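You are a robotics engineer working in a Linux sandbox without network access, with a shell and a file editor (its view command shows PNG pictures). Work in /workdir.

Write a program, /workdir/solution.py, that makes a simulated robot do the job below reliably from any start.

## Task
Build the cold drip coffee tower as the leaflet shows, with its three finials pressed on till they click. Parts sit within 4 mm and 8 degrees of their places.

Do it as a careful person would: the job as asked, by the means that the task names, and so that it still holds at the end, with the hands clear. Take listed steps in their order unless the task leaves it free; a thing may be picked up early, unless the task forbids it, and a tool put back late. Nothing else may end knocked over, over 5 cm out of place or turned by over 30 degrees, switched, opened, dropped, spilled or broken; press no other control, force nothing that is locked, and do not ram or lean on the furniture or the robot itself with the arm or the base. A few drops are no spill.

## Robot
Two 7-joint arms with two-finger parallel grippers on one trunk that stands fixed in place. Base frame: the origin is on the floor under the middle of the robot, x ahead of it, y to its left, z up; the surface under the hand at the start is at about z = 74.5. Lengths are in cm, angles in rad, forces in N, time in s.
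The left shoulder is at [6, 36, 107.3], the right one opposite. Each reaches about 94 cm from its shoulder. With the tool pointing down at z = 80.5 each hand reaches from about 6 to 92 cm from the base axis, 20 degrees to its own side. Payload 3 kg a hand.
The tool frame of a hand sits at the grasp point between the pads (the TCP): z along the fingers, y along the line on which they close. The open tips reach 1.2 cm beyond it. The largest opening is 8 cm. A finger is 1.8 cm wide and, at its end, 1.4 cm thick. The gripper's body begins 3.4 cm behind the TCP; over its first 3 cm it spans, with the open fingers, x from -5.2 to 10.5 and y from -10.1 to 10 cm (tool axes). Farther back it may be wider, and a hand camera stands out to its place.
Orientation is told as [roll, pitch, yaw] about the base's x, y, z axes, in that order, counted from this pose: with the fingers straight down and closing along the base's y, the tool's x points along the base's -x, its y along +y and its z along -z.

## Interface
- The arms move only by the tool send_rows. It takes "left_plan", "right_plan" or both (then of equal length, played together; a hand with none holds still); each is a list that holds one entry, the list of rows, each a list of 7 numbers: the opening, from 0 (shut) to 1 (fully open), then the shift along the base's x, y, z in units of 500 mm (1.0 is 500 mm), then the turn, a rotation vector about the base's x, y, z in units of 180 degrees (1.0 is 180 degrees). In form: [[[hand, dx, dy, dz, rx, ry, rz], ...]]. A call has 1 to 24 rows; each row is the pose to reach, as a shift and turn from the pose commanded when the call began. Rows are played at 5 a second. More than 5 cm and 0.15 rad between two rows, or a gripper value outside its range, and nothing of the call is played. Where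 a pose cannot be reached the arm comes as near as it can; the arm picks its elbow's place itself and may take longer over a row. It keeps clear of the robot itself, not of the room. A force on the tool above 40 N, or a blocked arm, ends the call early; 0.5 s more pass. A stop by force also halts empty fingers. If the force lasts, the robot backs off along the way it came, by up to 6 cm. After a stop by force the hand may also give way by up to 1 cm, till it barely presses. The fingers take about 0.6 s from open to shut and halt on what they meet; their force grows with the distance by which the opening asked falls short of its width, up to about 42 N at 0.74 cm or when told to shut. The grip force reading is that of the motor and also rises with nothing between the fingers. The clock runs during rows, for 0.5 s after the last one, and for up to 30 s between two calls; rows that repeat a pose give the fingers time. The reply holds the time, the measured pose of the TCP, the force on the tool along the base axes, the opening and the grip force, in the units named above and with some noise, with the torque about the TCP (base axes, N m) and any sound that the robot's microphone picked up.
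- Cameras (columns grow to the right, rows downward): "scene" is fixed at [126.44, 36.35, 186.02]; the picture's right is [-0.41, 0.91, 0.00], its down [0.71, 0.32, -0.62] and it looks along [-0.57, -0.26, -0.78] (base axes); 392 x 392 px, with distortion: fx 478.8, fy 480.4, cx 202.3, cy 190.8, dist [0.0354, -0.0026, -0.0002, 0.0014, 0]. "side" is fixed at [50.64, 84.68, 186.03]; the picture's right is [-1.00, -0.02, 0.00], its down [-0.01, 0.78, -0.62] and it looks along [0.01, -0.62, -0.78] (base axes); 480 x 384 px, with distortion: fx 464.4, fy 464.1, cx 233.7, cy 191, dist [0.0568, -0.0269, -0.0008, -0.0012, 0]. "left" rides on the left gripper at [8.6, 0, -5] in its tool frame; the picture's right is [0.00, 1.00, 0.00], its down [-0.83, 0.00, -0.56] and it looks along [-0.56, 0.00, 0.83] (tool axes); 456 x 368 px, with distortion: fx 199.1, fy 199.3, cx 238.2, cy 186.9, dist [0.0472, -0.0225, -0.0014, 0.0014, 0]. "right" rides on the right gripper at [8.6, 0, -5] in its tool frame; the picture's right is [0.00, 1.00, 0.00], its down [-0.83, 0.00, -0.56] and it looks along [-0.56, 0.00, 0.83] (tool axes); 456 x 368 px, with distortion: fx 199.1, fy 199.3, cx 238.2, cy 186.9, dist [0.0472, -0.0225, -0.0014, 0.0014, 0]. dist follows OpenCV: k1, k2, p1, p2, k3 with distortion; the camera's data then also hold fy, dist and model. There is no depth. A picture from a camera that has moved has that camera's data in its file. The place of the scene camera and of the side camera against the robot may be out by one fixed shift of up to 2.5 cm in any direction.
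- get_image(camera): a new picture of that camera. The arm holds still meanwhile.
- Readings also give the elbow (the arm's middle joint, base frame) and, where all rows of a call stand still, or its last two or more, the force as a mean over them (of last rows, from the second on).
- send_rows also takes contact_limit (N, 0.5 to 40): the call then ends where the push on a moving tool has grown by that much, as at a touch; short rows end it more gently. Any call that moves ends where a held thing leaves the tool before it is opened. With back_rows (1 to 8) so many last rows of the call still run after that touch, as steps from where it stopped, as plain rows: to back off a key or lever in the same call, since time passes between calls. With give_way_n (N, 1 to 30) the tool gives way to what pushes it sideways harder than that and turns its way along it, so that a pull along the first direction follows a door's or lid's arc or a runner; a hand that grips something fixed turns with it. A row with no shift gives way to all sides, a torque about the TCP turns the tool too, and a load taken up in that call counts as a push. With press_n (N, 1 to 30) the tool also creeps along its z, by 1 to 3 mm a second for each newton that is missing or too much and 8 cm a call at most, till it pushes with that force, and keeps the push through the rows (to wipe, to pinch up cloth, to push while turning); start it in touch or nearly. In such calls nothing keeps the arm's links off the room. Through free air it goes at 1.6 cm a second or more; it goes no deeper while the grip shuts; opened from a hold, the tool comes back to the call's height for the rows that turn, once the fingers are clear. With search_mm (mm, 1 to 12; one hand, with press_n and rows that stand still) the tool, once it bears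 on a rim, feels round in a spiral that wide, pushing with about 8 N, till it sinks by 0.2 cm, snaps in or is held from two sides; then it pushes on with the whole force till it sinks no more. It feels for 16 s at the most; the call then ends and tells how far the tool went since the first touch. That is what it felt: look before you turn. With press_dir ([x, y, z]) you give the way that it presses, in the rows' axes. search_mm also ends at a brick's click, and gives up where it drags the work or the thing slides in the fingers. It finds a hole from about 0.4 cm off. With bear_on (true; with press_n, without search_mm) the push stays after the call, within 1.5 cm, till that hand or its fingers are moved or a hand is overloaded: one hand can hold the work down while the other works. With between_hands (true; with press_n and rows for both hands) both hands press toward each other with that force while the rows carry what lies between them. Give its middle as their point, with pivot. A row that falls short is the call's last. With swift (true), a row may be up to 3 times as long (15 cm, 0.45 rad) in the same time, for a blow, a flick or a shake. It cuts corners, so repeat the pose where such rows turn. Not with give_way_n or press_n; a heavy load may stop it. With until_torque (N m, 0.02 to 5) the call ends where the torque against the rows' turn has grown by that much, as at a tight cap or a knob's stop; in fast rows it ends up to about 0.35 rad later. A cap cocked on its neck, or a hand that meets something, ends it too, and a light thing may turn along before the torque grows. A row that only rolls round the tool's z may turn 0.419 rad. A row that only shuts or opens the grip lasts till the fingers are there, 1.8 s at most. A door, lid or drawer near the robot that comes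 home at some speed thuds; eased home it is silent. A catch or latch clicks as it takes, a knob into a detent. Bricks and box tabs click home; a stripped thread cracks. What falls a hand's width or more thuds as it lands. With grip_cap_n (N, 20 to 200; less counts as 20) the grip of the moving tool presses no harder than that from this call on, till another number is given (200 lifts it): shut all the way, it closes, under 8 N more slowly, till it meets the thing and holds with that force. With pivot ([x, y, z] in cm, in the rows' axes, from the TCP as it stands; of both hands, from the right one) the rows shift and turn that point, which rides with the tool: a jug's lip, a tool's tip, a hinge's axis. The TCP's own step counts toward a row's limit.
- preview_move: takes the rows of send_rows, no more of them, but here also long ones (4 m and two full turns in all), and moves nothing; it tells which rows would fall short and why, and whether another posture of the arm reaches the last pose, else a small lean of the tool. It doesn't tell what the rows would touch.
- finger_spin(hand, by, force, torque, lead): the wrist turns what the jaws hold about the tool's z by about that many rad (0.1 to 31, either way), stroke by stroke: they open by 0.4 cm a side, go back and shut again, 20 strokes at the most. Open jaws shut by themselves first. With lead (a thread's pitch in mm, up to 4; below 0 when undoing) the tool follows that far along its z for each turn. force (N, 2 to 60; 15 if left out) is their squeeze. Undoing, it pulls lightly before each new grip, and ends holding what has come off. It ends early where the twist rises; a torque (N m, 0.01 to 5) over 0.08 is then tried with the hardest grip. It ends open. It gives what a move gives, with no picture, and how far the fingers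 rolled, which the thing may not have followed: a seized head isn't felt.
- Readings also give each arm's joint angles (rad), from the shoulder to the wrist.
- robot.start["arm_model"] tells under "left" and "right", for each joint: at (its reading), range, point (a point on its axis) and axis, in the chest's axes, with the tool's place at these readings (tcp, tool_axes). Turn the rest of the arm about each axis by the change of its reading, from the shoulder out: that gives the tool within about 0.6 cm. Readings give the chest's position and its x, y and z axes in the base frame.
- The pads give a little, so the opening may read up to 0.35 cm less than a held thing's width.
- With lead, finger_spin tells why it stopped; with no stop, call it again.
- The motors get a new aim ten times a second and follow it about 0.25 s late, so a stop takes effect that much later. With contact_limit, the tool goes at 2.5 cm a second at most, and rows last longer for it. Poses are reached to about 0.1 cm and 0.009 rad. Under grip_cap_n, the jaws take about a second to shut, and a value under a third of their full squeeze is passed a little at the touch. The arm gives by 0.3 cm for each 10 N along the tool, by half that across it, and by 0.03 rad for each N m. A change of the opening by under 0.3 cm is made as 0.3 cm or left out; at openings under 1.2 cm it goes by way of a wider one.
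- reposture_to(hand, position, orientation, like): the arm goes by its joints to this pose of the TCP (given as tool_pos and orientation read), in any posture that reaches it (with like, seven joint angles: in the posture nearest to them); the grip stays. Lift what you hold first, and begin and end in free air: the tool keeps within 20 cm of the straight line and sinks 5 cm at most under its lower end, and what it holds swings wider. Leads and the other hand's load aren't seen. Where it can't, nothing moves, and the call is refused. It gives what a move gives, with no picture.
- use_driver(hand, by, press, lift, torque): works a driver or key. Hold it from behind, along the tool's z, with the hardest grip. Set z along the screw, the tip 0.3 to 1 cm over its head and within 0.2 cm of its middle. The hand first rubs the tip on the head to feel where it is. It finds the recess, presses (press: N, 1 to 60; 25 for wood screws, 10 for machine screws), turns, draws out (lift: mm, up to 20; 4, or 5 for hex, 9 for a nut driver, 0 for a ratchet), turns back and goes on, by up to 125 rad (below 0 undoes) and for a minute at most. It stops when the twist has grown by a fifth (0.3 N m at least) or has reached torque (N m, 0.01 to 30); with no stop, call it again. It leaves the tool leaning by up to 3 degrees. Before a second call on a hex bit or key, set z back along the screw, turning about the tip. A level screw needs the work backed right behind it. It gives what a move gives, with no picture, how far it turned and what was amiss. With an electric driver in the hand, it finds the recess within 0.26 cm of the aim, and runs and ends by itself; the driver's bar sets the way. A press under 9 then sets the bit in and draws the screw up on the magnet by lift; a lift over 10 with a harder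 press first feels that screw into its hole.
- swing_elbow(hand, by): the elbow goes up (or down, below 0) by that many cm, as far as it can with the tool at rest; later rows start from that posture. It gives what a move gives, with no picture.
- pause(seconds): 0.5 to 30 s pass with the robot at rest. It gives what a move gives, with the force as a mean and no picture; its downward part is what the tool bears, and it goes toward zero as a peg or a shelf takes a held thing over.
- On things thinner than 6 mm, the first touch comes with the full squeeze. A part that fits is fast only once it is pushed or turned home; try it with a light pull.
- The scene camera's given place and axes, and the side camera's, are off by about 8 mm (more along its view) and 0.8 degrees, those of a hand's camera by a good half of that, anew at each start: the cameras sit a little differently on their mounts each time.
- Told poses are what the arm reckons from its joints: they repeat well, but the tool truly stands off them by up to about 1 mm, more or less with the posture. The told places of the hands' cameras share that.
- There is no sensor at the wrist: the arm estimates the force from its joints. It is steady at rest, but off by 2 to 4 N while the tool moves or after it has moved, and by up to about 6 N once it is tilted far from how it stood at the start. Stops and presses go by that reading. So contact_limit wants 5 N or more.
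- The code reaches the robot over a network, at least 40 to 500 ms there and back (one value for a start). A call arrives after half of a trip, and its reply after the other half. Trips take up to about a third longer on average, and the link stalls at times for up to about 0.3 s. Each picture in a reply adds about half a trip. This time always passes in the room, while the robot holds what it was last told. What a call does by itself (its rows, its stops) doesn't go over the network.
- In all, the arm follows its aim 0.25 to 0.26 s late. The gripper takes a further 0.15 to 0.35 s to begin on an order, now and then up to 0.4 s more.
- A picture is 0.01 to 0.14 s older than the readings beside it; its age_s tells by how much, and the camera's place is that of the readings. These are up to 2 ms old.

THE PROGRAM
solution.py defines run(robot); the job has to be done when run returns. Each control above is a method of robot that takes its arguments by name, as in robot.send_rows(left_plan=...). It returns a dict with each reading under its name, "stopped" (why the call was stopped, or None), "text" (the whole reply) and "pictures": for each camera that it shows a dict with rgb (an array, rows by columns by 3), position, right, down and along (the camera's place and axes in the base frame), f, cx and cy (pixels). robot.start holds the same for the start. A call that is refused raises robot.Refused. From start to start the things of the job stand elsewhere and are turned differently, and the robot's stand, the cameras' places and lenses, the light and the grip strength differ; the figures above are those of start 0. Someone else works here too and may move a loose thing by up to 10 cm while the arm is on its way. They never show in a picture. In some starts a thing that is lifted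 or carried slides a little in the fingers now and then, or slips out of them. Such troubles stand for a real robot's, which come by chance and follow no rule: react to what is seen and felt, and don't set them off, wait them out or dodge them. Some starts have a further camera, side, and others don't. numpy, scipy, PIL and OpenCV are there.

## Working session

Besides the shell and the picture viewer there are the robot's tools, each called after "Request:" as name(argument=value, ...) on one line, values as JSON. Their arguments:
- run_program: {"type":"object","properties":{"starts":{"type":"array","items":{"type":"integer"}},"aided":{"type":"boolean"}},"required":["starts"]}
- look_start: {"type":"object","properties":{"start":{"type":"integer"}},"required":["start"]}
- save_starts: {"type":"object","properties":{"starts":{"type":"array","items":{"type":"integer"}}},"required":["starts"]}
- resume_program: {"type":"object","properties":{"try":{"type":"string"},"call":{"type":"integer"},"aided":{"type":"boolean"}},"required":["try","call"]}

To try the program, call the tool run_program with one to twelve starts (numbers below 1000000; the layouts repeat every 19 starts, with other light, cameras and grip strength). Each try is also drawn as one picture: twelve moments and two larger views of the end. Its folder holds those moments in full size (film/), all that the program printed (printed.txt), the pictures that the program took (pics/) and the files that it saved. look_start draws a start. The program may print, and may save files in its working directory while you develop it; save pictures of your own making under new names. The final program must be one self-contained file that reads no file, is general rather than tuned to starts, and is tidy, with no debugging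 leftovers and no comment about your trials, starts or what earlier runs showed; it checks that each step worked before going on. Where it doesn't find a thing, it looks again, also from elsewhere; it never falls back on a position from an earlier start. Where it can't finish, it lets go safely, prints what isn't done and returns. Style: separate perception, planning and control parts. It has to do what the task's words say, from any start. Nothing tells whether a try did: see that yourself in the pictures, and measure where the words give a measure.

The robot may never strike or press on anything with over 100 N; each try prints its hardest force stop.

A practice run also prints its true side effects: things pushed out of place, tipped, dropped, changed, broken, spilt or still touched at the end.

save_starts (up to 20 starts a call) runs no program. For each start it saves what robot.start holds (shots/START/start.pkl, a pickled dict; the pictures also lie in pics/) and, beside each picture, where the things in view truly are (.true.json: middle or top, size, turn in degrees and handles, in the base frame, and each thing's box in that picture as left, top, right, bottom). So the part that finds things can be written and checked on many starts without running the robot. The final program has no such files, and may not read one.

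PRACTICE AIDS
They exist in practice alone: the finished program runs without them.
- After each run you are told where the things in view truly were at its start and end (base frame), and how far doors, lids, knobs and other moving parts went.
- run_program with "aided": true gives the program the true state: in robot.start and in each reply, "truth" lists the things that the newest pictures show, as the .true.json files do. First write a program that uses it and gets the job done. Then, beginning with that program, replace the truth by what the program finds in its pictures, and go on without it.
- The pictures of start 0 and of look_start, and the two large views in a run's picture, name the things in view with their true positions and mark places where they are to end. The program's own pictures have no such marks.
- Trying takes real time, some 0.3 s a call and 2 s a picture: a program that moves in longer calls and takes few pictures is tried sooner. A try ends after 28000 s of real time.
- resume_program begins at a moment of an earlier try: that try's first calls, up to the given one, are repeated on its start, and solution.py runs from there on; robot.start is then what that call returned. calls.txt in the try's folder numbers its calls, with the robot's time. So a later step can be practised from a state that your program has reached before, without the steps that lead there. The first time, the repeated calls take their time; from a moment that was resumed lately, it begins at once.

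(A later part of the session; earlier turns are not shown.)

```bash
cd /workdir && cat src/f_find.py
```

```text
# ---- Finding the table, the mats, the leaflet and the parts ----------------------------

RANDOM = np.random.default_rng(0)
score_of = operator.attrgetter("score")


def evolve(score, population, spread, rounds=8, keep=16, children=16):
    """A random search for the parameters with the highest score."""
    for k in range(rounds + 1):
        values = score(population)
        order = np.argsort(-values)[:keep]
        best, value = population[order[0]], values[order[0]]
        offspring = np.repeat(population[order], children, 0)
        population = np.r_[population[order], offspring + RANDOM.normal(size=offspring.shape) * spread * 0.72 ** k]
    return best, float(value)


def flat_poses(parameters, height):
    """Poses on a level surface from x, y and yaw."""
    return make_pose(parameters[..., :3] * [1, 1, 0] + UP * height, turn(parameters[..., 2:3] * UP))


def find_table(evidence, height):
    grid = lattice(np.arange(10.0, 125), np.arange(-95.0, 96), [height])[:, :, 0]
    colours = evidence.at(grid)
    wood = ndimage.binary_opening(colours[..., TABLE] + colours[..., MAT] + colours[..., BOARD] > 0.55, iterations=2)
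    labels, _ = ndimage.label(ndimage.binary_dilation(wood, iterations=2))
    top = wood & (labels == 1 + np.argmax(np.bincount(labels.ravel())[1:]))
    return cv2.convexHull(grid[top][:, :2].astype(np.float32))[:, 0].astype(float)


def find_mats(evidence, bench):
    step, (low, high) = 0.3, (bench.outline.min(0), bench.outline.max(0))
    grid = lattice(np.arange(low[0], high[0], step), np.arange(low[1], high[1], step), [bench.height + MAT_HEIGHT])[:, :, 0]
    colours = evidence.at(grid)
    contrast = colours[..., MAT] - colours[..., TABLE]
    labels, count = ndimage.label(ndimage.binary_opening((contrast > 0.2) & (bench.inset(grid) > 0), iterations=2))
    side = np.c_[np.ones(30), np.linspace(-0.95, 0.95, 30)]
    rim = np.r_[side, -side, side[:, ::-1], -side[:, ::-1]]

    def score(boxes):
        def band(grow):
            local = np.pad(rim * boxes[:, None, 3:] + grow * np.trunc(rim), ((0, 0), (0, 0), (0, 1)))
            return sample(contrast, (to_world(flat_poses(boxes, 0), local)[..., 1::-1] - low[::-1]) / step).mean(1)
        return band(-0.25) + band(-1.0) - band(0.25) - band(1.0)

    mats = []
    for label in np.flatnonzero(np.bincount(labels.ravel())[1:] * step ** 2 > 120) + 1:
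        centre, size, angle = cv2.minAreaRect(grid[labels == label][:, :2].astype(np.float32))
        start = np.array([[*centre, np.radians(angle), size[0] / 2, size[1] / 2]])
        box, _ = evolve(score, start, [0.6, 0.6, 0.04, 0.6, 0.6], rounds=12)
        section = [(-box[3], -1), (box[3], -1), (box[3], MAT_HEIGHT), (-box[3], MAT_HEIGHT)]
        mats.append(Prism(flat_poses(box, bench.height), section, box[4]))
    return mats


def find_bare(evidence, bench):
    """Places with some flat table or mat around them on which there is nothing but parts of the kit."""
    low, high = bench.outline.min(0), bench.outline.max(0)
    grid = lattice(np.arange(low[0], high[0]), np.arange(low[1], high[1]), [0.0])[:, :, 0]
    grid[..., 2] = bench.floor(grid)
    colours = evidence.at(grid)
    empty = ndimage.minimum_filter(ndimage.uniform_filter(colours[..., TABLE] + colours[..., MAT], 3), 5) > 0.55
    for part in bench.parts:
        empty |= part.distance(grid + UP) < 4
    flat = ndimage.maximum_filter(grid[..., 2], 7) == ndimage.minimum_filter(grid[..., 2], 7)
    return grid[::2, ::2][(empty & flat & (bench.inset(grid) > 7))[::2, ::2]]


def find_leaflet(evidence, bench):
    """The leaflet is a white board that leans back from a front edge on the table."""
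    board = np.r_[lattice(np.arange(3.0, 24, 4), np.arange(-18.0, 19, 6)).reshape(-1, 2),
                  lattice([0.8], np.arange(-20.0, 21, 2))[0], lattice(np.arange(2.0, 20, 2), [-20.2, 20.2]).reshape(-1, 2)]
    board = np.c_[0.5 * board[:, 0], board[:, 1], 0.7 + 0.866 * board[:, 0]]
    beside = np.r_[lattice([-1.0], np.arange(-22.0, 23, 2), [0]).reshape(-1, 3),
                   lattice(np.arange(0.0, 8), [-22.0, 22.0], [0]).reshape(-1, 3)]

    def score(places):
        poses = flat_poses(places, bench.height)
        on, off = (evidence.at(to_world(poses, points)) for points in (board, beside))
        return (on[..., WHITE] - on[..., TABLE]).mean(1) + 0.6 * (off[..., TABLE] - off[..., WHITE]).mean(1)

    places = lattice(np.arange(45.0, 105, 3), np.arange(-48.0, 49, 6), np.arange(-0.8, 0.9, 0.2)).reshape(-1, 3)
    place, value = evolve(score, places, [1.5, 3, 0.08], keep=8, children=8)
    return [Prism(flat_poses(place, bench.height), LEAFLET_SECTION, LEAFLET_HALF_WIDTH + 0.5)] if value > 0.55 else []


class ColourSpace:
    """The materials that the views show at each point of a block of space."""

    def __init__(self, evidence, bench, low, high, step):
        self.low, self.step = np.array(low, float), step
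        self.grid = lattice(*[np.arange(a, b, step, dtype=np.float32) for a, b in zip(low, high)])
        self.values = np.stack([evidence.at(layer) for layer in np.moveaxis(self.grid, 2, 0)], 2)
        self.values[bench.inset(self.grid[:, :, 0]) < -1] = 0

    def erase(self, thing, margin):
        """Takes away what a known thing explains, and counts its inside against other parts."""
        first = np.maximum((thing.centre - thing.reach - margin - self.low) // self.step, 0).astype(int)
        block = tuple(slice(a, a + int(2 * (thing.reach + margin) / self.step) + 2) for a in first)
        distances = thing.distance(self.grid[block])
        self.values[block][distances < margin] = 0
        self.values[block][distances < -0.3, TABLE] = 3

    def at(self, points, materials):
        cells = np.clip(((points - self.low) / self.step + 0.5).astype(int), 0, np.array(self.values.shape[:3]) - 1)
        return self.values[cells[..., 0], cells[..., 1], cells[..., 2], materials]

    def seeds(self, kind, count):
        """The places that look most like the middle of a part of this kind."""
        width = np.clip(kind.radius * 0.4, 0.4, 3.0) / self.step
        likeness = self.values[..., kind.colour] - 0.5 * (self.values[..., TABLE] + self.values[..., MAT])
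        likeness = ndimage.gaussian_filter(likeness, (width, width, min(width, 0.3 * kind.height / self.step)), mode="nearest")
        best, layer = likeness.max(2), likeness.argmax(2)
        peaks = np.argwhere((best == ndimage.maximum_filter(best, int(2 * max(kind.radius, 1.5) / self.step) | 1)) & (best > 0.08))
        peaks = peaks[np.argsort(-best[tuple(peaks.T)])[:count]]
        return [self.grid[i, j, layer[i, j]].astype(float) for i, j in peaks]


def pose_from(kind, centre, axis):
    axes = swing(UP, unit(axis))
    return make_pose(centre - axes @ kind.middle, axes)


def guesses(kind, seed, space, bench):
    """Poses near a seed in which the part stands, lies or leans and fills the space of its colours."""
    chosen = RANDOM.permutation(np.flatnonzero(kind.colours < SHADE))[:110]
    core = kind.skin[chosen] - min(0.3, kind.height / 4) * kind.normals[chosen]
    shell = (kind.skin + 1.3 * kind.normals)[RANDOM.permutation(len(kind.skin))[:90]]

    def poses(rows):
        axis = unit(rows[..., 3:])
        lift = np.maximum(bench.floor(rows[..., :3]), bench.perch(seed)) + kind.rest_height(axis) + rows[..., 2]
        return pose_from(kind, rows[..., :3] * [1, 1, 0] + lift[..., None] * UP, axis)

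    def score(rows):
        placed = poses(rows)
        within, around = to_world(placed, core), to_world(placed, shell)
        value = space.at(within, kind.colours[chosen]) - 0.3 * (space.at(within, TABLE) + space.at(within, MAT))
        above = around[..., 2] > bench.height + 0.3
        beside = (space.at(around, kind.colour) * above).sum(1) / (above.sum(1) + 1)
        return value.mean(1) - 0.6 * beside - 0.02 * np.abs(rows[:, 2]) - (rows[:, 2] < -1.1) - (rows[:, 2] > 3)

    found = []
    for lean, wobble in ((0, 0), (0.6, 0.12), (np.pi / 2, 0.12))[:1 if kind in (BASE, HOLDER) else 3]:
        count = 500 if lean else 150
        axes = np.sin(lean) * heading(RANDOM.uniform(0, 2 * np.pi, count)) + np.cos(lean) * UP
        places = seed[:2] + RANDOM.normal(size=(count, 2)) * 0.3 * kind.radius
        places += axes[:, :2] * RANDOM.uniform(-0.35, 0.35, (count, 1)) * kind.height
        population = np.c_[places, RANDOM.uniform(0, 1.2, count), axes]
        row, value = evolve(score, population, [0.5, 0.5, 0.4, wobble, wobble, wobble], rounds=6, keep=10, children=12)
        found.append((value, poses(row)))
    top = max(value for value, _ in found)
    return [pose for value, pose in found if value > max(0.1, top - 0.15)]


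@functools.lru_cache(maxsize=None)
def outlines_of(kind):
    """A part's contour round its middle, from 13 directions between its two ends: points and tangents."""
    rows = []
    for angle in np.linspace(0.05, np.pi - 0.05, 13):
        eye = kind.middle + 25 * (np.sin(angle) * EX + np.cos(angle) * UP)
        points, tangents = contour(kind, eye, 0.4)
        shown = np.flatnonzero(~hidden(points, eye, [Part(kind, np.eye(4))]))
        chosen = shown[np.linspace(0, len(shown) - 1, 48).astype(int)]
        rows.append((points[chosen] - kind.middle, tangents[chosen]))
    return np.array(rows, np.float32)


class Outlines:
    """The edges in some views that the known things don't account for. They show a fallen
    part whose colours the light has changed."""

    def __init__(self, views, bench, things):
        self.bench, self.fields = bench, {}
        rims = [np.c_[bench.outline, np.full(len(bench.outline), bench.height)]]
        rims += [mat.corners()[[4, 5, 7, 6]] - drop * UP for mat in bench.mats for drop in (0, MAT_HEIGHT)]
        rims = np.concatenate([np.linspace(rim, np.roll(rim, -1, 0), 250).reshape(-1, 3) for rim in rims])
        boards = [thing for thing in things if isinstance(thing, Part) and thing.kind.keyed]
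        for view in views:
            plain = edge_image(view).copy()
            plain[..., 0] = cv2.morphologyEx(plain[..., 0], cv2.MORPH_CLOSE, np.ones((4, 4)))  # no joints of planks
            across, down = (cv2.Sobel(cv2.GaussianBlur(plain, (0, 0), 0.7), -1, *way) / 8 for way in ((1, 0), (0, 1)))
            strength = (across ** 2 + down ** 2).sum(2, keepdims=True)
            slants = np.dstack([(down ** 2 - across ** 2).sum(2), -2 * (across * down).sum(2)]) / (strength + 0.15)
            known = np.zeros(plain.shape[:2], np.uint8)
            lines = np.concatenate([rims] + [visible_contour([board], np.eye(4), view, [])[0] for board in boards])
            pixels = view.project(lines)
            known[tuple(pixels[view.shows(pixels)].round().astype(int).T[::-1])] = 1
            slants[cv2.dilate(known, np.ones((7, 7))) > 0] *= 0.3
            for thing in [*things, *bench.stands, *load_of(view)]:
                for points, _ in thing.patches(False) if thing not in boards else []:
                    slants[Evidence.silhouette(view, points)] = 0
            self.fields[view] = cv2.GaussianBlur(slants, (0, 0), 1.5)

    def match(self, kind, centres, axes):
        """How well the contours of a part at these places and with these axes run along edges."""
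        centres, axes = centres.astype(np.float32), axes.astype(np.float32)
        totals, counts = np.zeros((2, len(centres)))
        for view, slants in self.fields.items():
            distances = np.linalg.norm(view.eye - centres, axis=1)
            near = np.flatnonzero(view.shows(view.project(centres)) & (distances < 50))
            centre, axis = centres[near], axes[near]
            towards = ((view.eye - centre) / distances[near, None]).astype(np.float32)
            side = unit(np.cross(axis, towards)).astype(np.float32)
            frames = np.stack([np.cross(side, axis), side, axis], 1)
            outlines = outlines_of(kind)[np.round(angle_between(axis, towards) * 12 / np.pi).astype(int)]
            pixels = view.project(centre[:, None] + outlines[:, 0] @ frames)
            slopes = view.project(centre[:, None] + frames) - view.project(centre)[:, None]
            u, v = np.moveaxis(outlines[:, 1] @ slopes, -1, 0)
            level, slanted = np.moveaxis(sample(slants, pixels), -1, 0)
            along = (level * (u * u - v * v) + slanted * 2 * u * v) / (u * u + v * v + 1e-3)
            weights = view.shows(pixels) * np.minimum(30 / distances[near, None], 1) ** 2
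            totals[near] += (along * weights).sum(1)
            counts[near] += weights.sum(1)
        return totals / (counts + 40)

    def guesses(self, kind, low, high, count):
        """The poses between two corners of the table in which a resting part matches best."""
        def placed(rows):
            axes = unit(rows[..., 3:])
            lifts = self.bench.floor(rows[..., :3]) + kind.rest_height(axes) + rows[..., 2]
            return rows[..., :3] * [1, 1, 0] + lifts[..., None] * UP, axes

        def score(rows):
            return self.match(kind, *placed(rows)) - 0.03 * np.abs(rows[:, 2])

        places = lattice(np.arange(low[0], high[0], 0.6), np.arange(low[1], high[1], 0.6), [0.0]).reshape(-1, 3)
        places = places[self.bench.inset(places) > 0]
        tilts = np.radians(np.unique(np.array(kind.rests)[:, 1]))
        axes = np.concatenate([tilted(tilt, 25 if tilt else 1) for tilt in tilts])
        rows = np.concatenate(np.broadcast_arrays(places, axes[:, None]), -1)
        values, fits, poses = np.array([score(layer) for layer in rows]), [], []
        for _ in range(4 * count * bool(len(places))):
            axis, place = np.unravel_index(np.argmax(values), values.shape)
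            apart = np.linalg.norm(places - places[place], axis=1)
            fits.append(evolve(score, rows[axis, apart < 1], [0.5, 0.5, 0.4, 0.08, 0.08, 0.08], 7, 8, 12))
            values[np.ix_(axes @ axes[axis] > 0.3, apart < 2.5)] = -1
        for row, _ in sorted(fits, key=lambda fit: -fit[1]):
            pose = pose_from(kind, *placed(row))
            if all(np.linalg.norm((pose - other)[:3, 3]) > 1.2 or pose[:3, 2] @ other[:3, 2] < 0.9 for other in poses):
                poses.append(pose)
        return poses[:count]


def best_views(centre, views, count):
    """The nearest views that show a place."""
    shown = [view for view in views if view.shows(view.project(centre[None]))[0]]
    return sorted(shown, key=lambda view: np.linalg.norm(view.eye - centre))[:count]


def colour_match(part, views, evidence, things):
    """How far the part shows in its own colours, and its main colour ends at its outline."""
    kind, hits, spills = part.kind, np.zeros((SHADE, 2)), [np.zeros(5)]
    chosen = np.flatnonzero(kind.colours < SHADE)[::max(1, len(kind.skin) // 250)]
    colours = kind.colours[chosen]
    points, normals = to_world(part.pose, kind.skin[chosen]), kind.normals[chosen] @ part.pose[:3, :3].T
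    for view in views:
        image, pixels = evidence.images[view], view.project(points)
        shows = view.shows(pixels) & ((unit(view.eye - points) * normals).sum(1) > 0.3)
        shows[shows] = ~hidden(points[shows], view.eye, [part, *things, *load_of(view)])
        values = sample(image, pixels[shows]) / 255
        values[:, BOARD] += 0.7 * values[:, DARK]  # boards in shadow
        matches = values[np.arange(len(values)), colours[shows]] + 0.3 * (1 - values[:, SHADE])
        np.add.at(hits, colours[shows], np.c_[matches, np.ones(len(values))])
        hull = cv2.convexHull(view.project(to_world(part.pose, kind.skin + 0.5 * kind.normals)).astype(np.float32))[:, 0]
        rim = np.concatenate([np.linspace(a, b, 1 + int(np.linalg.norm(a - b)), False) for a, b in zip(hull, np.roll(hull, -1, 0))])
        rim += 1.5 * unit(rim - rim.mean(0))
        spills.append(sample(image, rim[view.shows(rim)])[:, kind.colour] / 255)
    weights = np.sqrt(hits[:, 1])
    match = (hits[:, 0] / (hits[:, 1] + 1e-6)) @ weights / (weights.sum() + 1e-6)
    return float(match * (1 - np.concatenate(spills).mean()) ** 2)


def with_best_spin(kind, pose, evidence):
    """Turns the base or a deck about its axis to where its three pins or holes show."""
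    spins = pose @ spun(np.arange(0, 2 * np.pi / 3, 0.02))
    colours = evidence.at(to_world(spins, PIN_PLACES + UP * (kind.height - (0.6 if kind is BASE else 0))))
    return spins[np.argmin(ndimage.uniform_filter1d(colours[..., BOARD].sum(1), 5, mode="wrap"))]


def variants(kind, pose):
    """A guess, and the same turned end for end."""
    return [pose] + [pose_from(kind, Part(kind, pose).centre, -pose[:3, 2])] * (not kind.keyed)


def rests(part, bench, things):
    """1 where the part bears on something; less where it hovers over that, or reaches into it."""
    drops = np.arange(0, 2.1, 0.1)
    points = (part.skin(200) - np.multiply.outer(drops, UP)[:, None]).astype(np.float32)
    near = [thing for thing in bench.mats + bench.stands + things
            if np.linalg.norm(thing.centre - part.centre) < thing.reach + part.reach + 2]
    gaps = np.array([part.centre[2] - part.kind.rest_height(part.axis) - bench.height - drops]
                    + [thing.distance(points).min(1) for thing in near])
    bears = (gaps < np.minimum(gaps[:, :1], 0) - 0.1).any(0)
    misfit = max(drops[np.argmax(np.r_[bears[:-1], True])] - 0.15, -gaps[:, 0].min())
    return 0.7 + 0.3 * float(np.exp(-(misfit / {FINIAL: 0.5, DECK: 2.0}.get(part.kind, 0.9)) ** 4))


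def examine(kind, pose, evidence, bench, things):
    """Fits a guess to the views and scores it by edges, colours and how it rests."""
    views = best_views(Part(kind, pose).centre, evidence.views, 5)
    if len(views) < 2:
        return Part(kind, pose)
    if kind.keyed:
        pose = with_best_spin(kind, pose, evidence)
    lean = 0.01 if kind in (BASE, HOLDER) else 0.15

    def fitted(start, blurs):
        motion, edges = fit_parts([Part(kind, start)], views, things, spring(0.6, [lean, lean, 0.15]), blurs)
        part = Part(kind, motion @ start)
        plausible = rests(part, bench, things) * (0.9 if part.axis[2] < -0.5 else 1)
        return replace(part, score=float(np.sqrt(edges * colour_match(part, views, evidence, things))) * plausible)

    part = fitted(pose, COARSE_TO_FINE)
    slides = (-0.5, 0.5) if 0.25 < part.score < SURE_SCORE else ()  # one ring is easily taken for the next
    return max([part] + [fitted(shifted(part.pose, slide * part.axis), FINE) for slide in slides], key=score_of)


class Gleam:
    """The brass that some views show round a place. Being a mirror, brass is sure to show its
    colour only where it reflects the light from above."""

    def __init__(self, centre, views, evidence):
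        self.views, self.maps, self.totals = views, [], []
        self.points, self.normals, colours, self.areas = FINIAL.solids[0].surface(0.27)
        self.bore = colours == DARK
        for view in views:
            window = Evidence.silhouette(view, centre + 2.3 * unit(FINIAL.skin - FINIAL.middle))
            colours = evidence.images[view].astype(np.float32) / 255
            brass = (colours[..., BRASS] + colours[..., WHITE]) * window
            self.maps.append(np.dstack([brass, colours[..., [TABLE, MAT, BOARD]].sum(2)]))
            depth = (centre - view.eye) @ view.pose[:3, 2]
            self.totals.append(brass.sum() * depth ** 3 / np.linalg.norm(centre - view.eye) / view.focal.prod())

    def overlap(self, poses):
        """How well a finial in each of these poses accounts for it, from 0 to 1."""
        points = to_world(poses, self.points).astype(np.float32)
        normals = (self.normals @ np.swapaxes(poses[:, :3, :3], 1, 2)).astype(np.float32)
        shares = []
        for view, image, total in zip(self.views, self.maps, self.totals):
            towards = unit(view.eye - points.mean((0, 1))).astype(np.float32)
            facing = np.maximum(normals @ towards, 0)
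            lit = np.clip(3 * (2 * facing * normals[..., 2] - towards[2]) + 0.5, 0, 1)
            brass, floor = np.moveaxis(sample(image, view.project(points)), -1, 0)
            right = (facing * np.where(self.bore, 0.3, 1) * brass) @ self.areas
            wrong = (facing * np.where(self.bore, floor, lit * (1 - brass) + (1 - lit) * floor)) @ self.areas
            shares.append(right / (np.maximum(total, right) + wrong + 0.1))
        return np.mean(shares, 0)


def finial_near(seed, evidence, bench, things):
    """The finial that best accounts for the brass near a place, however it is turned."""
    views = best_views(seed, evidence.views, 7)
    around = seed + 0.7 * np.r_[np.eye(3), -np.eye(2, 3)]
    views = [view for view in views if hidden(around, view.eye, things + load_of(view)).sum() < 2][:5]
    if len(views) < 2:
        return Part(FINIAL, make_pose(seed))
    gleam, found = Gleam(seed, views, evidence), []
    for tilt, wobble, bonus in ((0, 0, -0.02), (np.pi / 2, 0.25, 0), (2.5, 0.25, -0.02)):
        axes = np.sin(tilt) * heading(RANDOM.uniform(0, 2 * np.pi, 400)) + np.cos(tilt) * UP
        rows = np.c_[seed + RANDOM.normal(size=(400, 3)) * [0.4, 0.4, 0.6], axes]
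        row, _ = evolve(lambda rows: gleam.overlap(pose_from(FINIAL, rows[:, :3], rows[:, 3:])), rows,
                        [0.25] * 3 + [wobble] * 3, rounds=7, keep=10, children=10)
        pose = pose_from(FINIAL, row[:3], row[3:])
        motion, edges = fit_parts([Part(FINIAL, pose)], views, things, spring(0.15, 0.4 * wobble + 0.002), COARSE_TO_FINE[1:])
        part = Part(FINIAL, motion @ pose)
        part.score = float(np.sqrt(edges * gleam.overlap(part.pose[None])[0])) * rests(part, bench, things) + bonus
        found.append(part)
    return max(found, key=score_of)


def clash(part, thing):
    """Whether the two cannot both be there."""
    def overlap(a, b):
        return (b.distance(to_world(a.pose, a.kind.skin)) < -0.25).mean() > 0.12

    if np.linalg.norm(part.centre - thing.centre) > part.reach + thing.reach:
        return False
    if not isinstance(thing, Part):
        return overlap(part, thing)
    twin = thing.kind is part.kind and np.linalg.norm(part.centre - thing.centre) < 1.2
    return twin or overlap(part, thing) or overlap(thing, part)


def best_set(candidates, wanted):
    """The candidates that fit together and have the highest score in all."""
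    sets = [[]]
    for part in sorted(candidates, key=lambda part: -part.score):
        clashes = {other for other in set(itertools.chain(*sets)) if clash(part, other)}
        sets += [chosen + [part] for chosen in sets
                 if not clashes.intersection(chosen) and sum(other.kind is part.kind for other in chosen) < wanted[part.kind]]
        sets = sorted(sets, key=lambda chosen: -sum(other.score - LEAST_SCORE for other in chosen))[:200]
    return sets[0]


def find_parts(wanted, views, bench, known, low, high, height=15, keen=False):
    """Looks between two corners of the table for parts, given as kinds with counts, beside the known things."""
    found, space = [], None
    for group in SEARCH_ORDER:
        kinds, things, candidates = [kind for kind in group if wanted.get(kind)], known + found, []
        if not kinds:
            continue
        evidence = Evidence(views, bench, things, keen)
        if space is None or (found and found[-1].kind in (BASE, DECK)):
            space = ColourSpace(evidence, bench, [*low, bench.height + 0.4], [*high, bench.height + height], 0.6)
        for thing in things:
            space.erase(thing, 0.4 if isinstance(thing, Part) else 1.5)
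        for kind in kinds:
            for seed in space.seeds(kind, wanted[kind] + 3):
                poses = guesses(kind, seed, space, bench)
                if kind is FINIAL:
                    candidates += [finial_near(Part(kind, pose).centre, evidence, bench, things) for pose in poses[:1]]
                else:
                    candidates += [examine(kind, other, evidence, bench, things)
                                   for pose in poses for other in variants(kind, pose)]
            unsure = not any(part.kind is kind and part.score > SURE_SCORE for part in candidates)
            if bench.parts and unsure and not kind.keyed and kind is not FINIAL:
                poses = Outlines(views, bench, things).guesses(kind, low, high, 6)
                candidates += [examine(kind, pose, evidence, bench, things) for pose in poses]
        found += best_set([part for part in candidates if part.score > LEAST_SCORE
                           and not any(clash(part, other) for other in things)], wanted)
    return found


LEAST_SCORE, SURE_SCORE = 0.35, 0.55
SEARCH_ORDER = [(BASE, DECK), (SHORT_POST, LONG_POST, HOLDER), (CARAFE, GROUNDS_GLASS, FLASK), (STONE, LID), (FINIAL,)]
CONTENTS = {BASE: 1, DECK: 2, SHORT_POST: 3, LONG_POST: 3, CARAFE: 1, GROUNDS_GLASS: 1, FLASK: 1, STONE: 1, LID: 1, FINIAL: 3}


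def stands_under(part, bench):
    """The peg of a post that stands on a mat, or the battens under a deck there."""
    floor = bench.floor(part.centre)
    foot = np.r_[part.centre[:2], floor]
    if floor == bench.height or part.axis[2] < 0.98:
        return []
    if part.kind is DECK:
        axes = max((part.pose @ spun(np.arange(3) * 2 * np.pi / 3))[:, :3, :3], key=lambda axes: abs(axes[0, 0]))
        return [Prism(make_pose(foot + axes @ place, axes), BATTEN_SECTION, 0.6) for place in BATTEN_PLACES]
    return [Part(PEG, make_pose(foot))] if part.kind in (SHORT_POST, LONG_POST) else []


def survey_bench(views, height):
    bench = Bench(height)
    evidence = Evidence(views, bench)
    bench.outline = find_table(evidence, height)
    bench.mats, bench.fixtures = find_mats(evidence, bench), find_leaflet(evidence, bench)
    found = find_parts({**CONTENTS, HOLDER: 2}, views, bench, bench.things(), bench.outline.min(0), bench.outline.max(0))
    bench.parts = [part for part in found if part.kind is not HOLDER]
    bench.fixtures += [part for part in found if part.kind is HOLDER]
    bench.bare = find_bare(evidence, bench)
    bench.stands = [stand for part in bench.parts for stand in stands_under(part, bench)]
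    return bench
```

```bash
cd /workdir && cat src/g_track.py src/h_kin.py src/i_clear.py
```

```text
# ---- Following known parts -------------------------------------------------------------

LEAST_SHARE = 0.36  # of a contour that lies on edges where the part is truly there


def levelled(part, views, things):
    """A part that stands or lies nearly flat does so exactly; fits what is then left free."""
    kind, axis = part.kind, part.axis
    flat = max((UP, unit(axis * [1, 1, 0])), key=lambda other: other @ axis)
    if angle_between(flat, axis) > max(0.05, 0.3 / kind.reach):
        return part
    axes = swing(axis, flat) @ part.pose[:3, :3]
    pose = make_pose(part.centre - axes @ kind.middle, axes)
    stiffness = spring(0.2, [1e-4, 1e-4, 0.05])
    return Part(kind, fit_parts([Part(kind, pose)], views, things, stiffness)[0] @ pose, part.score)


def find_again(part, views, bench):
    """The part as close views show it near where it was taken to be, or None."""
    kind, things, keen = part.kind, bench.things(part), not part.kind.keyed and bench.perch(part.centre) > 0
    evidence = Evidence(views, bench, things, keen)
    if kind is FINIAL:
        candidates = [finial_near(part.centre, evidence, bench, things)]
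    else:
        candidates = [examine(kind, pose, evidence, bench, things) for pose in variants(kind, part.pose)]
    if max(other.score for other in candidates) < SURE_SCORE:
        reach = kind.reach + 11
        low, high = part.centre[:2] - reach, part.centre[:2] + reach
        candidates += find_parts({kind: 1}, views, bench, things, low, high, keen=keen)
    best = max(candidates, key=score_of)
    return levelled(best, views, things) if best.score > LEAST_SCORE else None


def is_gone(part, views, bench):
    """Whether the views show bare table or mat where the part should be, and not its edges."""
    kind, bare = part.kind, []
    chosen = np.flatnonzero(kind.colours < SHADE)[::max(1, len(kind.skin) // 120)]
    points, normals = to_world(part.pose, kind.skin[chosen]), kind.normals[chosen] @ part.pose[:3, :3].T
    for view in views:
        pixels = view.project(points)
        shows = view.shows(pixels) & ((unit(view.eye - points) * normals).sum(1) > 0.5)
        shows &= np.linalg.norm(view.eye - points, axis=1) < 45
        shows[shows] = ~hidden(points[shows], view.eye, bench.things() + load_of(view))
        bare.append(sample(colour_image(view, bench.height), pixels[shows])[:, [TABLE, MAT]].sum(1) / 255)
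    bare = np.concatenate(bare)
    if len(bare) < len(chosen) / 3 or bare.mean() < 0.6:
        return False
    return fit_parts([part], views, bench.things(part), spring(0.1, 0.01))[1] < LEAST_SHARE


def squared_up(load):
    """Closing jaws bring a part's axis into the plane midway between them."""
    if load.kind is DECK:
        origin = load.pose[:3, 3] * [0.5, 1, 1]
        return Part(DECK, make_pose(origin, swing(load.axis, unit(load.axis * [1, 0, 1])) @ load.pose[:3, :3]))
    held_at = -load.pose[:3, 3] @ load.axis
    axes = swing(load.axis, unit(load.axis * [1, 0, 1])) @ load.pose[:3, :3]
    return Part(load.kind, make_pose((load.pose[:3, 3] + held_at * load.axis) * [1, 0, 1] - held_at * axes[:, 2], axes))


def is_pinched(load, gap):
    """Whether a part in the tool's frame is as wide between the pads as they are apart."""
    pads = lattice([-0.7, 0, 0.7], [-gap / 2, gap / 2], np.linspace(-0.6, 1.1, 6)).reshape(-1, 3)
    return abs(load.distance(pads).min()) < 0.3


def load_share(load, views, things):
    """How much of a held part's contour lies on edges. Its rings count extra, as only they show a slide."""
    likeness, on_ring = [np.zeros(1)], [np.ones(1, bool)]
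    for view in views:
        points, tangents = visible_contour([load], view.tool, view, things)
        if len(points):
            _, offsets, strengths = find_edges(view, to_world(view.tool, points), tangents @ view.tool[:3, :3].T, 2)
            likeness.append((strengths * np.exp(-0.5 * (offsets / FINE[-1]) ** 2)).max(1))
            on_ring.append(np.abs(tangents @ load.axis) < 0.1)
    likeness, on_ring = np.concatenate(likeness), np.concatenate(on_ring)
    return float(likeness.mean() + likeness[on_ring].mean()) / 2


def fit_load(load, views, things):
    """How a part sits in the hand: as before, unless the newest views plainly show that it has slid or swung."""
    gap = views[-1].gap
    views = [view for view in views[-3:] if abs(view.gap - gap) < 0.3]

    def fitted(pose, shifts, turns, blurs=COARSE_TO_FINE):
        start = Part(load.kind, pose)
        stiffness = spring(shifts, turns, -start.centre)
        motion, _ = fit_parts([start], views, things, stiffness, blurs, [view.tool for view in views])
        part = Part(load.kind, motion @ pose)
        return replace(part, score=load_share(part, views, things))

    if load.kind is DECK:
        views = views[-1:]
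        return fitted(load.pose, [0.15, 0.15, 0.1], [0.01, 0.02, 0.03])
    kept = replace(load, score=fitted(load.pose, [0.03, 0.03, 0.05], 0.003, FINE).score * is_pinched(load, gap))
    if kept.score > 0.65:
        return kept
    down, may_swing = -views[-1].tool[2, :3], load.kind is not FINIAL
    ways = [UP, down] if down[2] < 0.9 else [UP]
    poses = [shifted(load.pose, length * way) for way in ways for length in np.arange(-0.4, 3.3, 0.4)]
    poses += [make_pose(axes=turn(angle * EY)) @ load.pose for angle in np.arange(-0.44, 0.5, 0.125) if may_swing]
    moved = [fitted(pose, [0.03, 0.02, 0.3], [0.003, 0.08 if may_swing else 0.003, 0.003])
             for pose in poses if is_pinched(Part(load.kind, pose), gap)]
    sight = unit(CAMERA_IN_TOOL[:3, 3])  # a shift along the camera's line to the fingers hardly shows
    moved = [part for part in moved
             if is_pinched(part, gap) and np.linalg.norm(np.cross(part.centre - load.centre, sight)) > 0.22]
    doubts = [0.22 / len(views) + 0.06 * (angle_between(part.axis, load.axis) > 0.05) for part in moved]
    return [kept, *moved][np.argmax([kept.score] + [part.score - doubt for part, doubt in zip(moved, doubts)])]


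def fit_tower(tower, guides, views, bench):
    """Corrects the tower as a whole, then the parts that will guide the next one. Tells whether it is there."""
    parts = tower.parts()
    stiffness = spring([0.5, 0.5, 0.05], [1e-4, 1e-4, 0.03])
    motion, share = fit_parts(parts, views, bench.things(*parts), stiffness)
    if share < LEAST_SHARE:
        return False
    for part in parts:
        part.pose = motion @ part.pose
    for guide in [seat.part for seat in guides if seat.part and seat is not tower.foot]:
        stiffness = spring([0.04, 0.04, 0.01], 1e-4)
        guide.pose = fit_parts([guide], views, bench.things(guide), stiffness, FINE)[0] @ guide.pose
    return True


def find_tower(tower, views, bench):
    """Looks for a tower that has been moved as a whole. Tells whether it was found."""
    parts, foot = tower.parts(), tower.foot.part.pose
    things = bench.things(*parts)
    evidence = Evidence(views, bench, things)
    disc = np.concatenate([part.skin(200) for part in parts if part.kind.keyed]) - foot[:3, 3]
    beside = 10.5 * heading(np.arange(40) * np.pi / 20)

    def score(places):
        on, off = (evidence.at(np.pad(places, ((0, 0), (0, 1)))[:, None] + foot[:3, 3] + points)
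                   for points in (disc, beside))
        return on[..., [BOARD, DARK]].sum(-1).mean(1) - on[..., TABLE].mean(1) + 0.5 * off[..., TABLE].mean(1)

    place, _ = evolve(score, lattice(*[np.arange(-14.0, 15, 2)] * 2).reshape(-1, 2), 1.0, keep=6, children=8)
    fits = []
    for spin in spun(np.arange(-1.0, 1.1, 0.125)):
        guess = shifted(foot, np.r_[place, 0]) @ spin @ inverse(foot)
        moved = [Part(part.kind, guess @ part.pose) for part in parts]
        motion, share = fit_parts(moved, views, things, spring([0.6, 0.6, 0.05], [1e-4, 1e-4, 0.08]))
        fits.append((share, motion @ guess))
    share, motion = max(fits, key=lambda fit: fit[0])
    for part in parts if share > LEAST_SHARE else []:
        part.pose = motion @ part.pose
    return share > LEAST_SHARE


def guide_points(tower, seat):
    """Points on what the next part has to meet, to aim the camera at."""
    ring = heading(np.arange(12) * np.pi / 6)
    bottom = tower.goal(seat)[:3, 3]
    if seat.kind is DECK:
        return np.concatenate([guide.part.pose[:3, 3] + guide.kind.height * UP + 0.3 * ring[::3] for guide in seat.supports])
    radius = min(seat.kind.radius, 3.0)
    return np.r_[bottom + seat.entry * UP + 0.5 * radius * ring[::2], bottom + seat.entry * UP + radius * ring]


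# ======================================================================================
# Planning
# ======================================================================================

# ---- Kinematics ----------------------------------------------------------------------

EASY_POSTURE = np.array([0.2, 0.0, 0.0, 2.1, 0.0, 1.15, -0.8])


class Chain:
    """The joints of one arm. All methods work on many postures at once."""

    def __init__(self, model, chest):
        self.zero = np.array(model["at"], float)
        self.limits = np.array(model["range"], float).T + [[0.06], [-0.06]]
        self.limits[0, 3] = 0.62  # the controller treats a straighter elbow as stretched
        self.points = to_world(chest, np.array(model["point"], float))
        self.axes = unit(model["axis"]) @ chest[:3, :3].T
        self.tool = chest @ make_pose(model["tcp"], Rotation.from_matrix(np.transpose(model["tool_axes"])).as_matrix())
        self.crosses = np.cross(np.eye(3), self.axes[:, None])
        self.shoulder = self.points[1]
        self.mirror = np.sign((self.points[3] - self.points[4]) @ self.axes[4])  # the arms are mirror images

    def forward(self, joints):
        """The points and axes of the joints, and the tool's pose."""
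        angles = (joints - self.zero)[..., None, None]
        turns = np.eye(3) + np.sin(angles) * self.crosses + (1 - np.cos(angles)) * (self.crosses @ self.crosses)
        links = make_pose(self.points - (turns @ self.points[..., None])[..., 0], turns)
        for k in range(1, 7):
            links[:, k] = links[:, k - 1] @ links[:, k]
        points = (links[..., :3, :3] @ self.points[..., None])[..., 0] + links[..., :3, 3]
        return points, (links[..., :3, :3] @ self.axes[..., None])[..., 0], links[:, 6] @ self.tool

    def solve(self, targets, joints, steps, ease=0.0):
        """Postures that reach the targets from the given ones, and whether they do."""
        for step in range(steps + 1):
            points, axes, tools = self.forward(joints)
            error = np.c_[(targets[:, :3, 3] - tools[:, :3, 3]) / 30,
                          rotvec(targets[:, :3, :3] @ tools[:, :3, :3].transpose(0, 2, 1))]
            if step == steps:
                return joints, np.linalg.norm(error, axis=1) < 0.012
            columns = np.concatenate([np.cross(axes, tools[:, None, :3, 3] - points) / 30, axes], 2)
            drift = (ease if step < steps - 3 else 0) * (EASY_POSTURE - joints) * [0.15, 0, 1, 0, 0.1, 0, 0]
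            error = error - (columns * drift[..., None]).sum(1)
            change = drift + (columns @ np.linalg.solve(columns.transpose(0, 2, 1) @ columns + 2e-3 * np.eye(6), error[..., None]))[..., 0]
            joints = np.clip(joints + change / np.maximum(1, np.abs(change).max(1, keepdims=True) / 0.5), *self.limits)

    def reach(self, targets):
        """Postures with the elbow up for targets anywhere, and whether they get there."""
        joints = np.tile(EASY_POSTURE, (len(targets), 1))
        _, axes, tools = self.forward(joints[:1])
        bearings = [np.arctan2(*(poses[:, 1::-1, 3] - self.shoulder[1::-1]).T) for poses in (targets, tools)]
        joints[:, 0] += (bearings[0] - bearings[1]) * axes[0, 0, 2]
        _, axes, tools = self.forward(joints)
        joints[:, 6] += twist_between(tools, targets) * np.sign(axes[0, 6] @ tools[0, :3, 2])
        return self.solve(targets, np.clip(joints, *self.limits), 14, ease=0.4)

    def follow(self, paths, joints):
        """The postures along paths of equal length, and whether each path can be followed."""
        track, able = [np.tile(joints, (len(paths), 1))], np.ones(len(paths), bool)
        for poses in paths.transpose(1, 0, 2, 3):
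            joints, reached = self.solve(poses, track[-1], 3)
            able &= reached
            track.append(joints)
        return np.stack(track[1:], 1), able

    def strain(self, joints):
        """How near the postures come to a joint's limit, a stretched arm or a straight wrist."""
        margin = np.minimum(joints - self.limits[0], self.limits[1] - joints)
        excess = np.concatenate([1 - margin / 0.35, (1.2 - joints[..., 3:4]) / 0.5, 1 - joints[..., 5:6] / 0.5,
                                 np.abs(joints[..., 4:5]) - 1.2], -1)
        return (np.maximum(excess, 0) ** 2).sum(-1)


def twist_between(start, end):
    """The turn about the tool's z that is left when its z has been swung from one pose to the other."""
    swung = swing(start[..., :3, 2], end[..., :3, 2]) @ start[..., :3, :3]
    return np.arctan2((swung[..., 1] * end[..., :3, 0]).sum(-1), (swung[..., 0] * end[..., :3, 0]).sum(-1))


def path_through(start, end, corners=(), laps=0, count=None, stride=4.0):
    """Poses along straight lines through the corners; the tool turns between the first corner and the last."""
    points = np.array([start[:3, 3], *corners, end[:3, 3]])
    twist = twist_between(start, end) + 2 * np.pi * laps
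    lean = rotvec(swing(start[:3, 2], end[:3, 2]))
    lengths = np.r_[0, np.cumsum(np.linalg.norm(np.diff(points, axis=0), axis=1) + 1e-3)]
    turned = np.interp(lengths, lengths[[1, -2] if len(corners) else [0, -1]], [0, 1])
    efforts = np.maximum(np.diff(lengths) / stride, np.diff(turned) * (abs(twist) + np.linalg.norm(lean)) / 0.13)
    marks = np.r_[0, np.cumsum(np.ceil(efforts))]
    rows = np.linspace(0, marks[-1], (count or int(marks[-1])) + 1)[1:]
    shares = np.interp(rows, marks, turned)[:, None]
    positions = np.stack([np.interp(rows, marks, points[:, k]) for k in range(3)], 1)
    return make_pose(positions, turn(shares * lean) @ start[:3, :3] @ turn(shares * twist * UP))


# ---- Keeping clear -------------------------------------------------------------------

FAR = 3.0  # gaps wider than this are all the same


def spheres(xs, ys, depths, radius):
    """A block of spheres in the tool's frame: x, y, z and radius. Depths count back from the TCP."""
    return lattice(xs, ys, -np.array(depths), [radius]).reshape(-1, 4)


HAND_BODY = np.concatenate([
    spheres([-1.0, 1.0], np.linspace(-9.3, 9.3, 12), [4.4], 1.35),  # palm
    spheres([-1.1, 1.1], np.linspace(-8.3, 8.3, 6), [7.8], 2.6),
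    spheres([0.0], [-8.5, 8.5], [11.0], 3.6),  # cable
    spheres([-3.9], [-2.4, 0, 2.4], [5.4, 7.0], 1.8),  # box opposite the camera
    spheres([9.0], [-0.9, 0.9], [6.5], 2.5),  # camera
    spheres([5.5], [0.0], [8.2], 2.0),
    spheres([0.0], [0.0], [12.5, 15.5], 5.0),  # flange
    spheres([0.0], [-5.5, 5.5], [13.0], 4.3),
    spheres([0.0], [0.0], [20.7], 6.5),
])


# The forearm bulges to one side of the wrist: how far back, how far aside, radius.
FOREARM = np.array([(0, 0, 7), (0, 7.5, 7), (8, 6.5, 7), (16, 3, 7.5), (25, 0, 7.5)])


def finger_spheres(gap):
    return np.concatenate([block for side in (-1, 1) for block in (
        spheres([-0.7, 0, 0.7], side * (gap / 2 + np.array([0.2, 1.25])), [-1.0, -0.3, 0.4], 0.3),
        spheres([0.0], side * (gap / 2 + np.array([0.95, 1.3])), [1.3], 0.95),
        spheres([0.0], side * (gap / 2 + np.array([0.95, 1.8])), [2.6], 0.95))])


def hand_spheres(gap, load=None):
    """The hand at an opening, and the part in it."""
    blocks = [HAND_BODY, finger_spheres(gap)]
    if load:
        blocks.append(np.pad(load.skin(90), ((0, 0), (0, 1))))
    return np.concatenate(blocks)


def gaps_to(points, radii, things, table_z):
    """For each set of spheres, its gap to the table and to each thing."""
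    points, radii = points.astype(np.float32), np.asarray(radii, np.float32)
    radii = np.broadcast_to(radii, points.shape[:2])
    low, high = (points - radii[..., None]).min(1), (points + radii[..., None]).max(1)
    gaps = np.full((len(points), 1 + len(things)), FAR)
    gaps[:, 0] = low[:, 2] - table_z
    for k, thing in enumerate(things, 1):
        near = np.linalg.norm(np.clip(thing.centre, low, high) - thing.centre, axis=1) < thing.reach + FAR
        if near.any():
            gaps[near, k] = (thing.distance(points[near]) - radii[near]).min(1)
    return np.minimum(gaps, FAR)


def hand_gaps(tools, hand, things, table_z):
    return gaps_to(to_world(tools, hand[..., :3]), hand[..., 3], things, table_z)


def arm_gaps(chain, joints, things, table_z):
    """How far the forearm stays from all things, from the robot's trunk and from its other shoulder."""
    points, axes, _ = chain.forward(joints)
    forearm = points[:, 4:5] + chain.mirror * (FOREARM[:, :1] * axes[:, 4:5] - FOREARM[:, 1:2] * axes[:, 5:6])
    forearm = np.concatenate([forearm, points[:, 3:4]], 1)
    trunk = np.hypot(np.maximum(points[:, 4, 0] - 8, 0), np.maximum(np.abs(points[:, 4, 1]) - 12, 0)) - 10
    shoulder = np.linalg.norm(forearm - chain.shoulder * [1, -1, 1], axis=-1).min(1) - 25.5
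    return np.min([gaps_to(forearm, np.r_[FOREARM[:, 2], 8], things, table_z).min(1), trunk, shoulder], 0)


def posture_costs(chain, tools, things, table_z):
    """How awkward it is for an arm to reach each pose; infinite where it can't."""
    if not len(tools):
        return np.zeros(0)
    joints, able = chain.reach(tools)
    gaps = arm_gaps(chain, joints, things, table_z)
    across = np.maximum(0, -np.sign(chain.shoulder[1]) * tools[:, 1, 3])
    costs = 1.5 * chain.strain(joints) + 2 * np.exp(-gaps) + 0.06 * across + 0.03 * (joints[:, 6] - EASY_POSTURE[6]) ** 2
    return np.where(able & (gaps > 0) & (across < 22), costs, np.inf)


# ---- Paths ---------------------------------------------------------------------------

RISES = (0, 4, 9, 15, 22, 31)
CEILING = 134.0


def path_shapes(start, end, ways, home):
    """Corners for paths that go out one way, across and in another way, straight or bent towards the arm's home."""
    for up, down in itertools.product(RISES, RISES):
        first, last = start + up * ways[0], end + down * ways[1]
        slope = abs(first[2] - last[2])
        if max(first[2], last[2]) < max(CEILING, start[2] + 1, end[2] + 1) and (slope < 7 or 0 in (up, down) or up == 4):
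            yield [first, last]
            if np.linalg.norm((first - last)[:2]) > 15:
                middle = 0.35 * (first + last) + 0.3 * home
                yield [first, np.r_[middle[:2], max(first[2], last[2])], last]


def ways_out(start, end):
    """How a path may leave its ends: straight up, or else back along a leaning tool."""
    return itertools.product(*[[UP] + [unit(0.1 * UP - pose[:3, 2])] * int(pose[2, 2] > -0.99) for pose in (start, end)])


def routes(chain, joints, start, end, ways, hand, things, table_z, stride, then=None):
    """Paths that keep the hand and the arm clear and from which the arm can go on, the best first."""
    home = chain.shoulder * [0, 0.7, 1] + 45 * EX
    twist = twist_between(start, end)
    shapes = [(corners, laps) for corners in path_shapes(start[:3, 3], end[:3, 3], ways, home)
              for laps in ((0, -np.sign(twist)) if abs(twist) > 0.5 else (0,))]
    rough = np.array([path_through(start, end, corners, laps, 20) for corners, laps in shapes])
    onward = path_through(end, end if then is None else then, count=2)
    tracks, able = chain.follow(np.concatenate([rough, np.broadcast_to(onward, (len(rough), 2, 4, 4))], 1), joints)
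    leeway = min(0.0, arm_gaps(chain, joints[None], things, table_z)[0] - 0.5)
    able &= arm_gaps(chain, tracks.reshape(-1, 7), things, table_z).reshape(len(rough), -1).min(1) > leeway
    strains = chain.strain(tracks)
    paths = {k: path_through(start, end, *shapes[k]) for k in np.flatnonzero(able)}
    queue = sorted((len(path) + 5 * strains[k].max() + 10 * strains[k, -1], k, False) for k, path in paths.items())
    at_ends = hand_gaps(np.array([start, end]), hand, things, table_z)
    while queue:
        cost, k, rated = heapq.heappop(queue)
        if rated:
            yield path_through(start, end, *shapes[k], stride=stride)
            continue
        dense = path_through(start, end, *shapes[k], 2 * len(paths[k]))
        gaps = hand_gaps(dense, hand, things, table_z)
        away = [np.linalg.norm(dense[:, :3, 3] - pose[:3, 3], axis=1)[:, None] for pose in (start, end)]
        wanted = np.minimum(FAR, np.minimum(at_ends[0] + 0.25 * away[0], at_ends[1] + 0.25 * away[1]))
        if (gaps > np.minimum(wanted - 0.4, 0.4)).all():
            heapq.heappush(queue, (cost + 4 * (np.maximum(wanted - gaps, 0).max(1) ** 2).sum(), k, True))


# ---- Places to look from ---------------------------------------------------------------

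def viewpoints(chain, axes, targets, hand, load, bench, count, earlier=()):
    """Tool poses with these axes from which the camera sees the targets well and from different sides,
    and what they are worth together."""
    camera, centre = axes @ CAMERA_IN_TOOL[:3, :3], targets.mean(0)
    rays = unit(lattice(np.linspace(-0.6, 0.6, 5), [-0.6, -0.35, -0.1, 0.12], [1.0]).reshape(-1, 3)) @ camera.T
    eyes = (centre - np.multiply.outer([12.0, 15, 18, 22, 26, 31, 37], rays)).reshape(-1, 3)
    tools = make_pose(eyes - axes @ CAMERA_IN_TOOL[:3, 3], axes)
    sags = (0, 2.5) if load else (0,)  # a load may slide down in the fingers
    free = np.min([hand_gaps(shifted(tools, -sag * UP), hand, bench.obstacles(), bench.height) for sag in sags], (0, 2)) > 2
    eyes, tools = eyes[free], tools[free]
    costs = posture_costs(chain, tools, bench.obstacles(), bench.height)
    values = np.zeros(len(eyes))
    for k in np.flatnonzero(costs < 6):
        local = (targets - eyes[k]) @ camera
        across, down = local[:, :2].T / np.maximum(local[:, 2], 0.1)
        screens = bench.things() + ([Part(load.kind, tools[k] @ load.pose)] if load else [])
        shown = (np.abs(across) < 1.05) & (down > -0.86) & (down < 0.27) & ~hidden(targets, eyes[k], screens)
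        values[k] = shown.mean() ** 1.5 / np.linalg.norm(eyes[k] - centre) / (1 + 0.2 * costs[k])
    chosen, used, worth = [], list(earlier), 0.0
    while len(chosen) < count and values.any():
        parallax = [angle_between(unit(eyes - centre), unit(eye - centre)) for eye in used]
        gains = values * np.min([np.full(len(eyes), 0.75)] + parallax, 0)
        best = np.argmax(gains)
        chosen.append(tools[best])
        used.append(eyes[best])
        values[best], worth = 0, worth + gains[best]
    return chosen, worth
```

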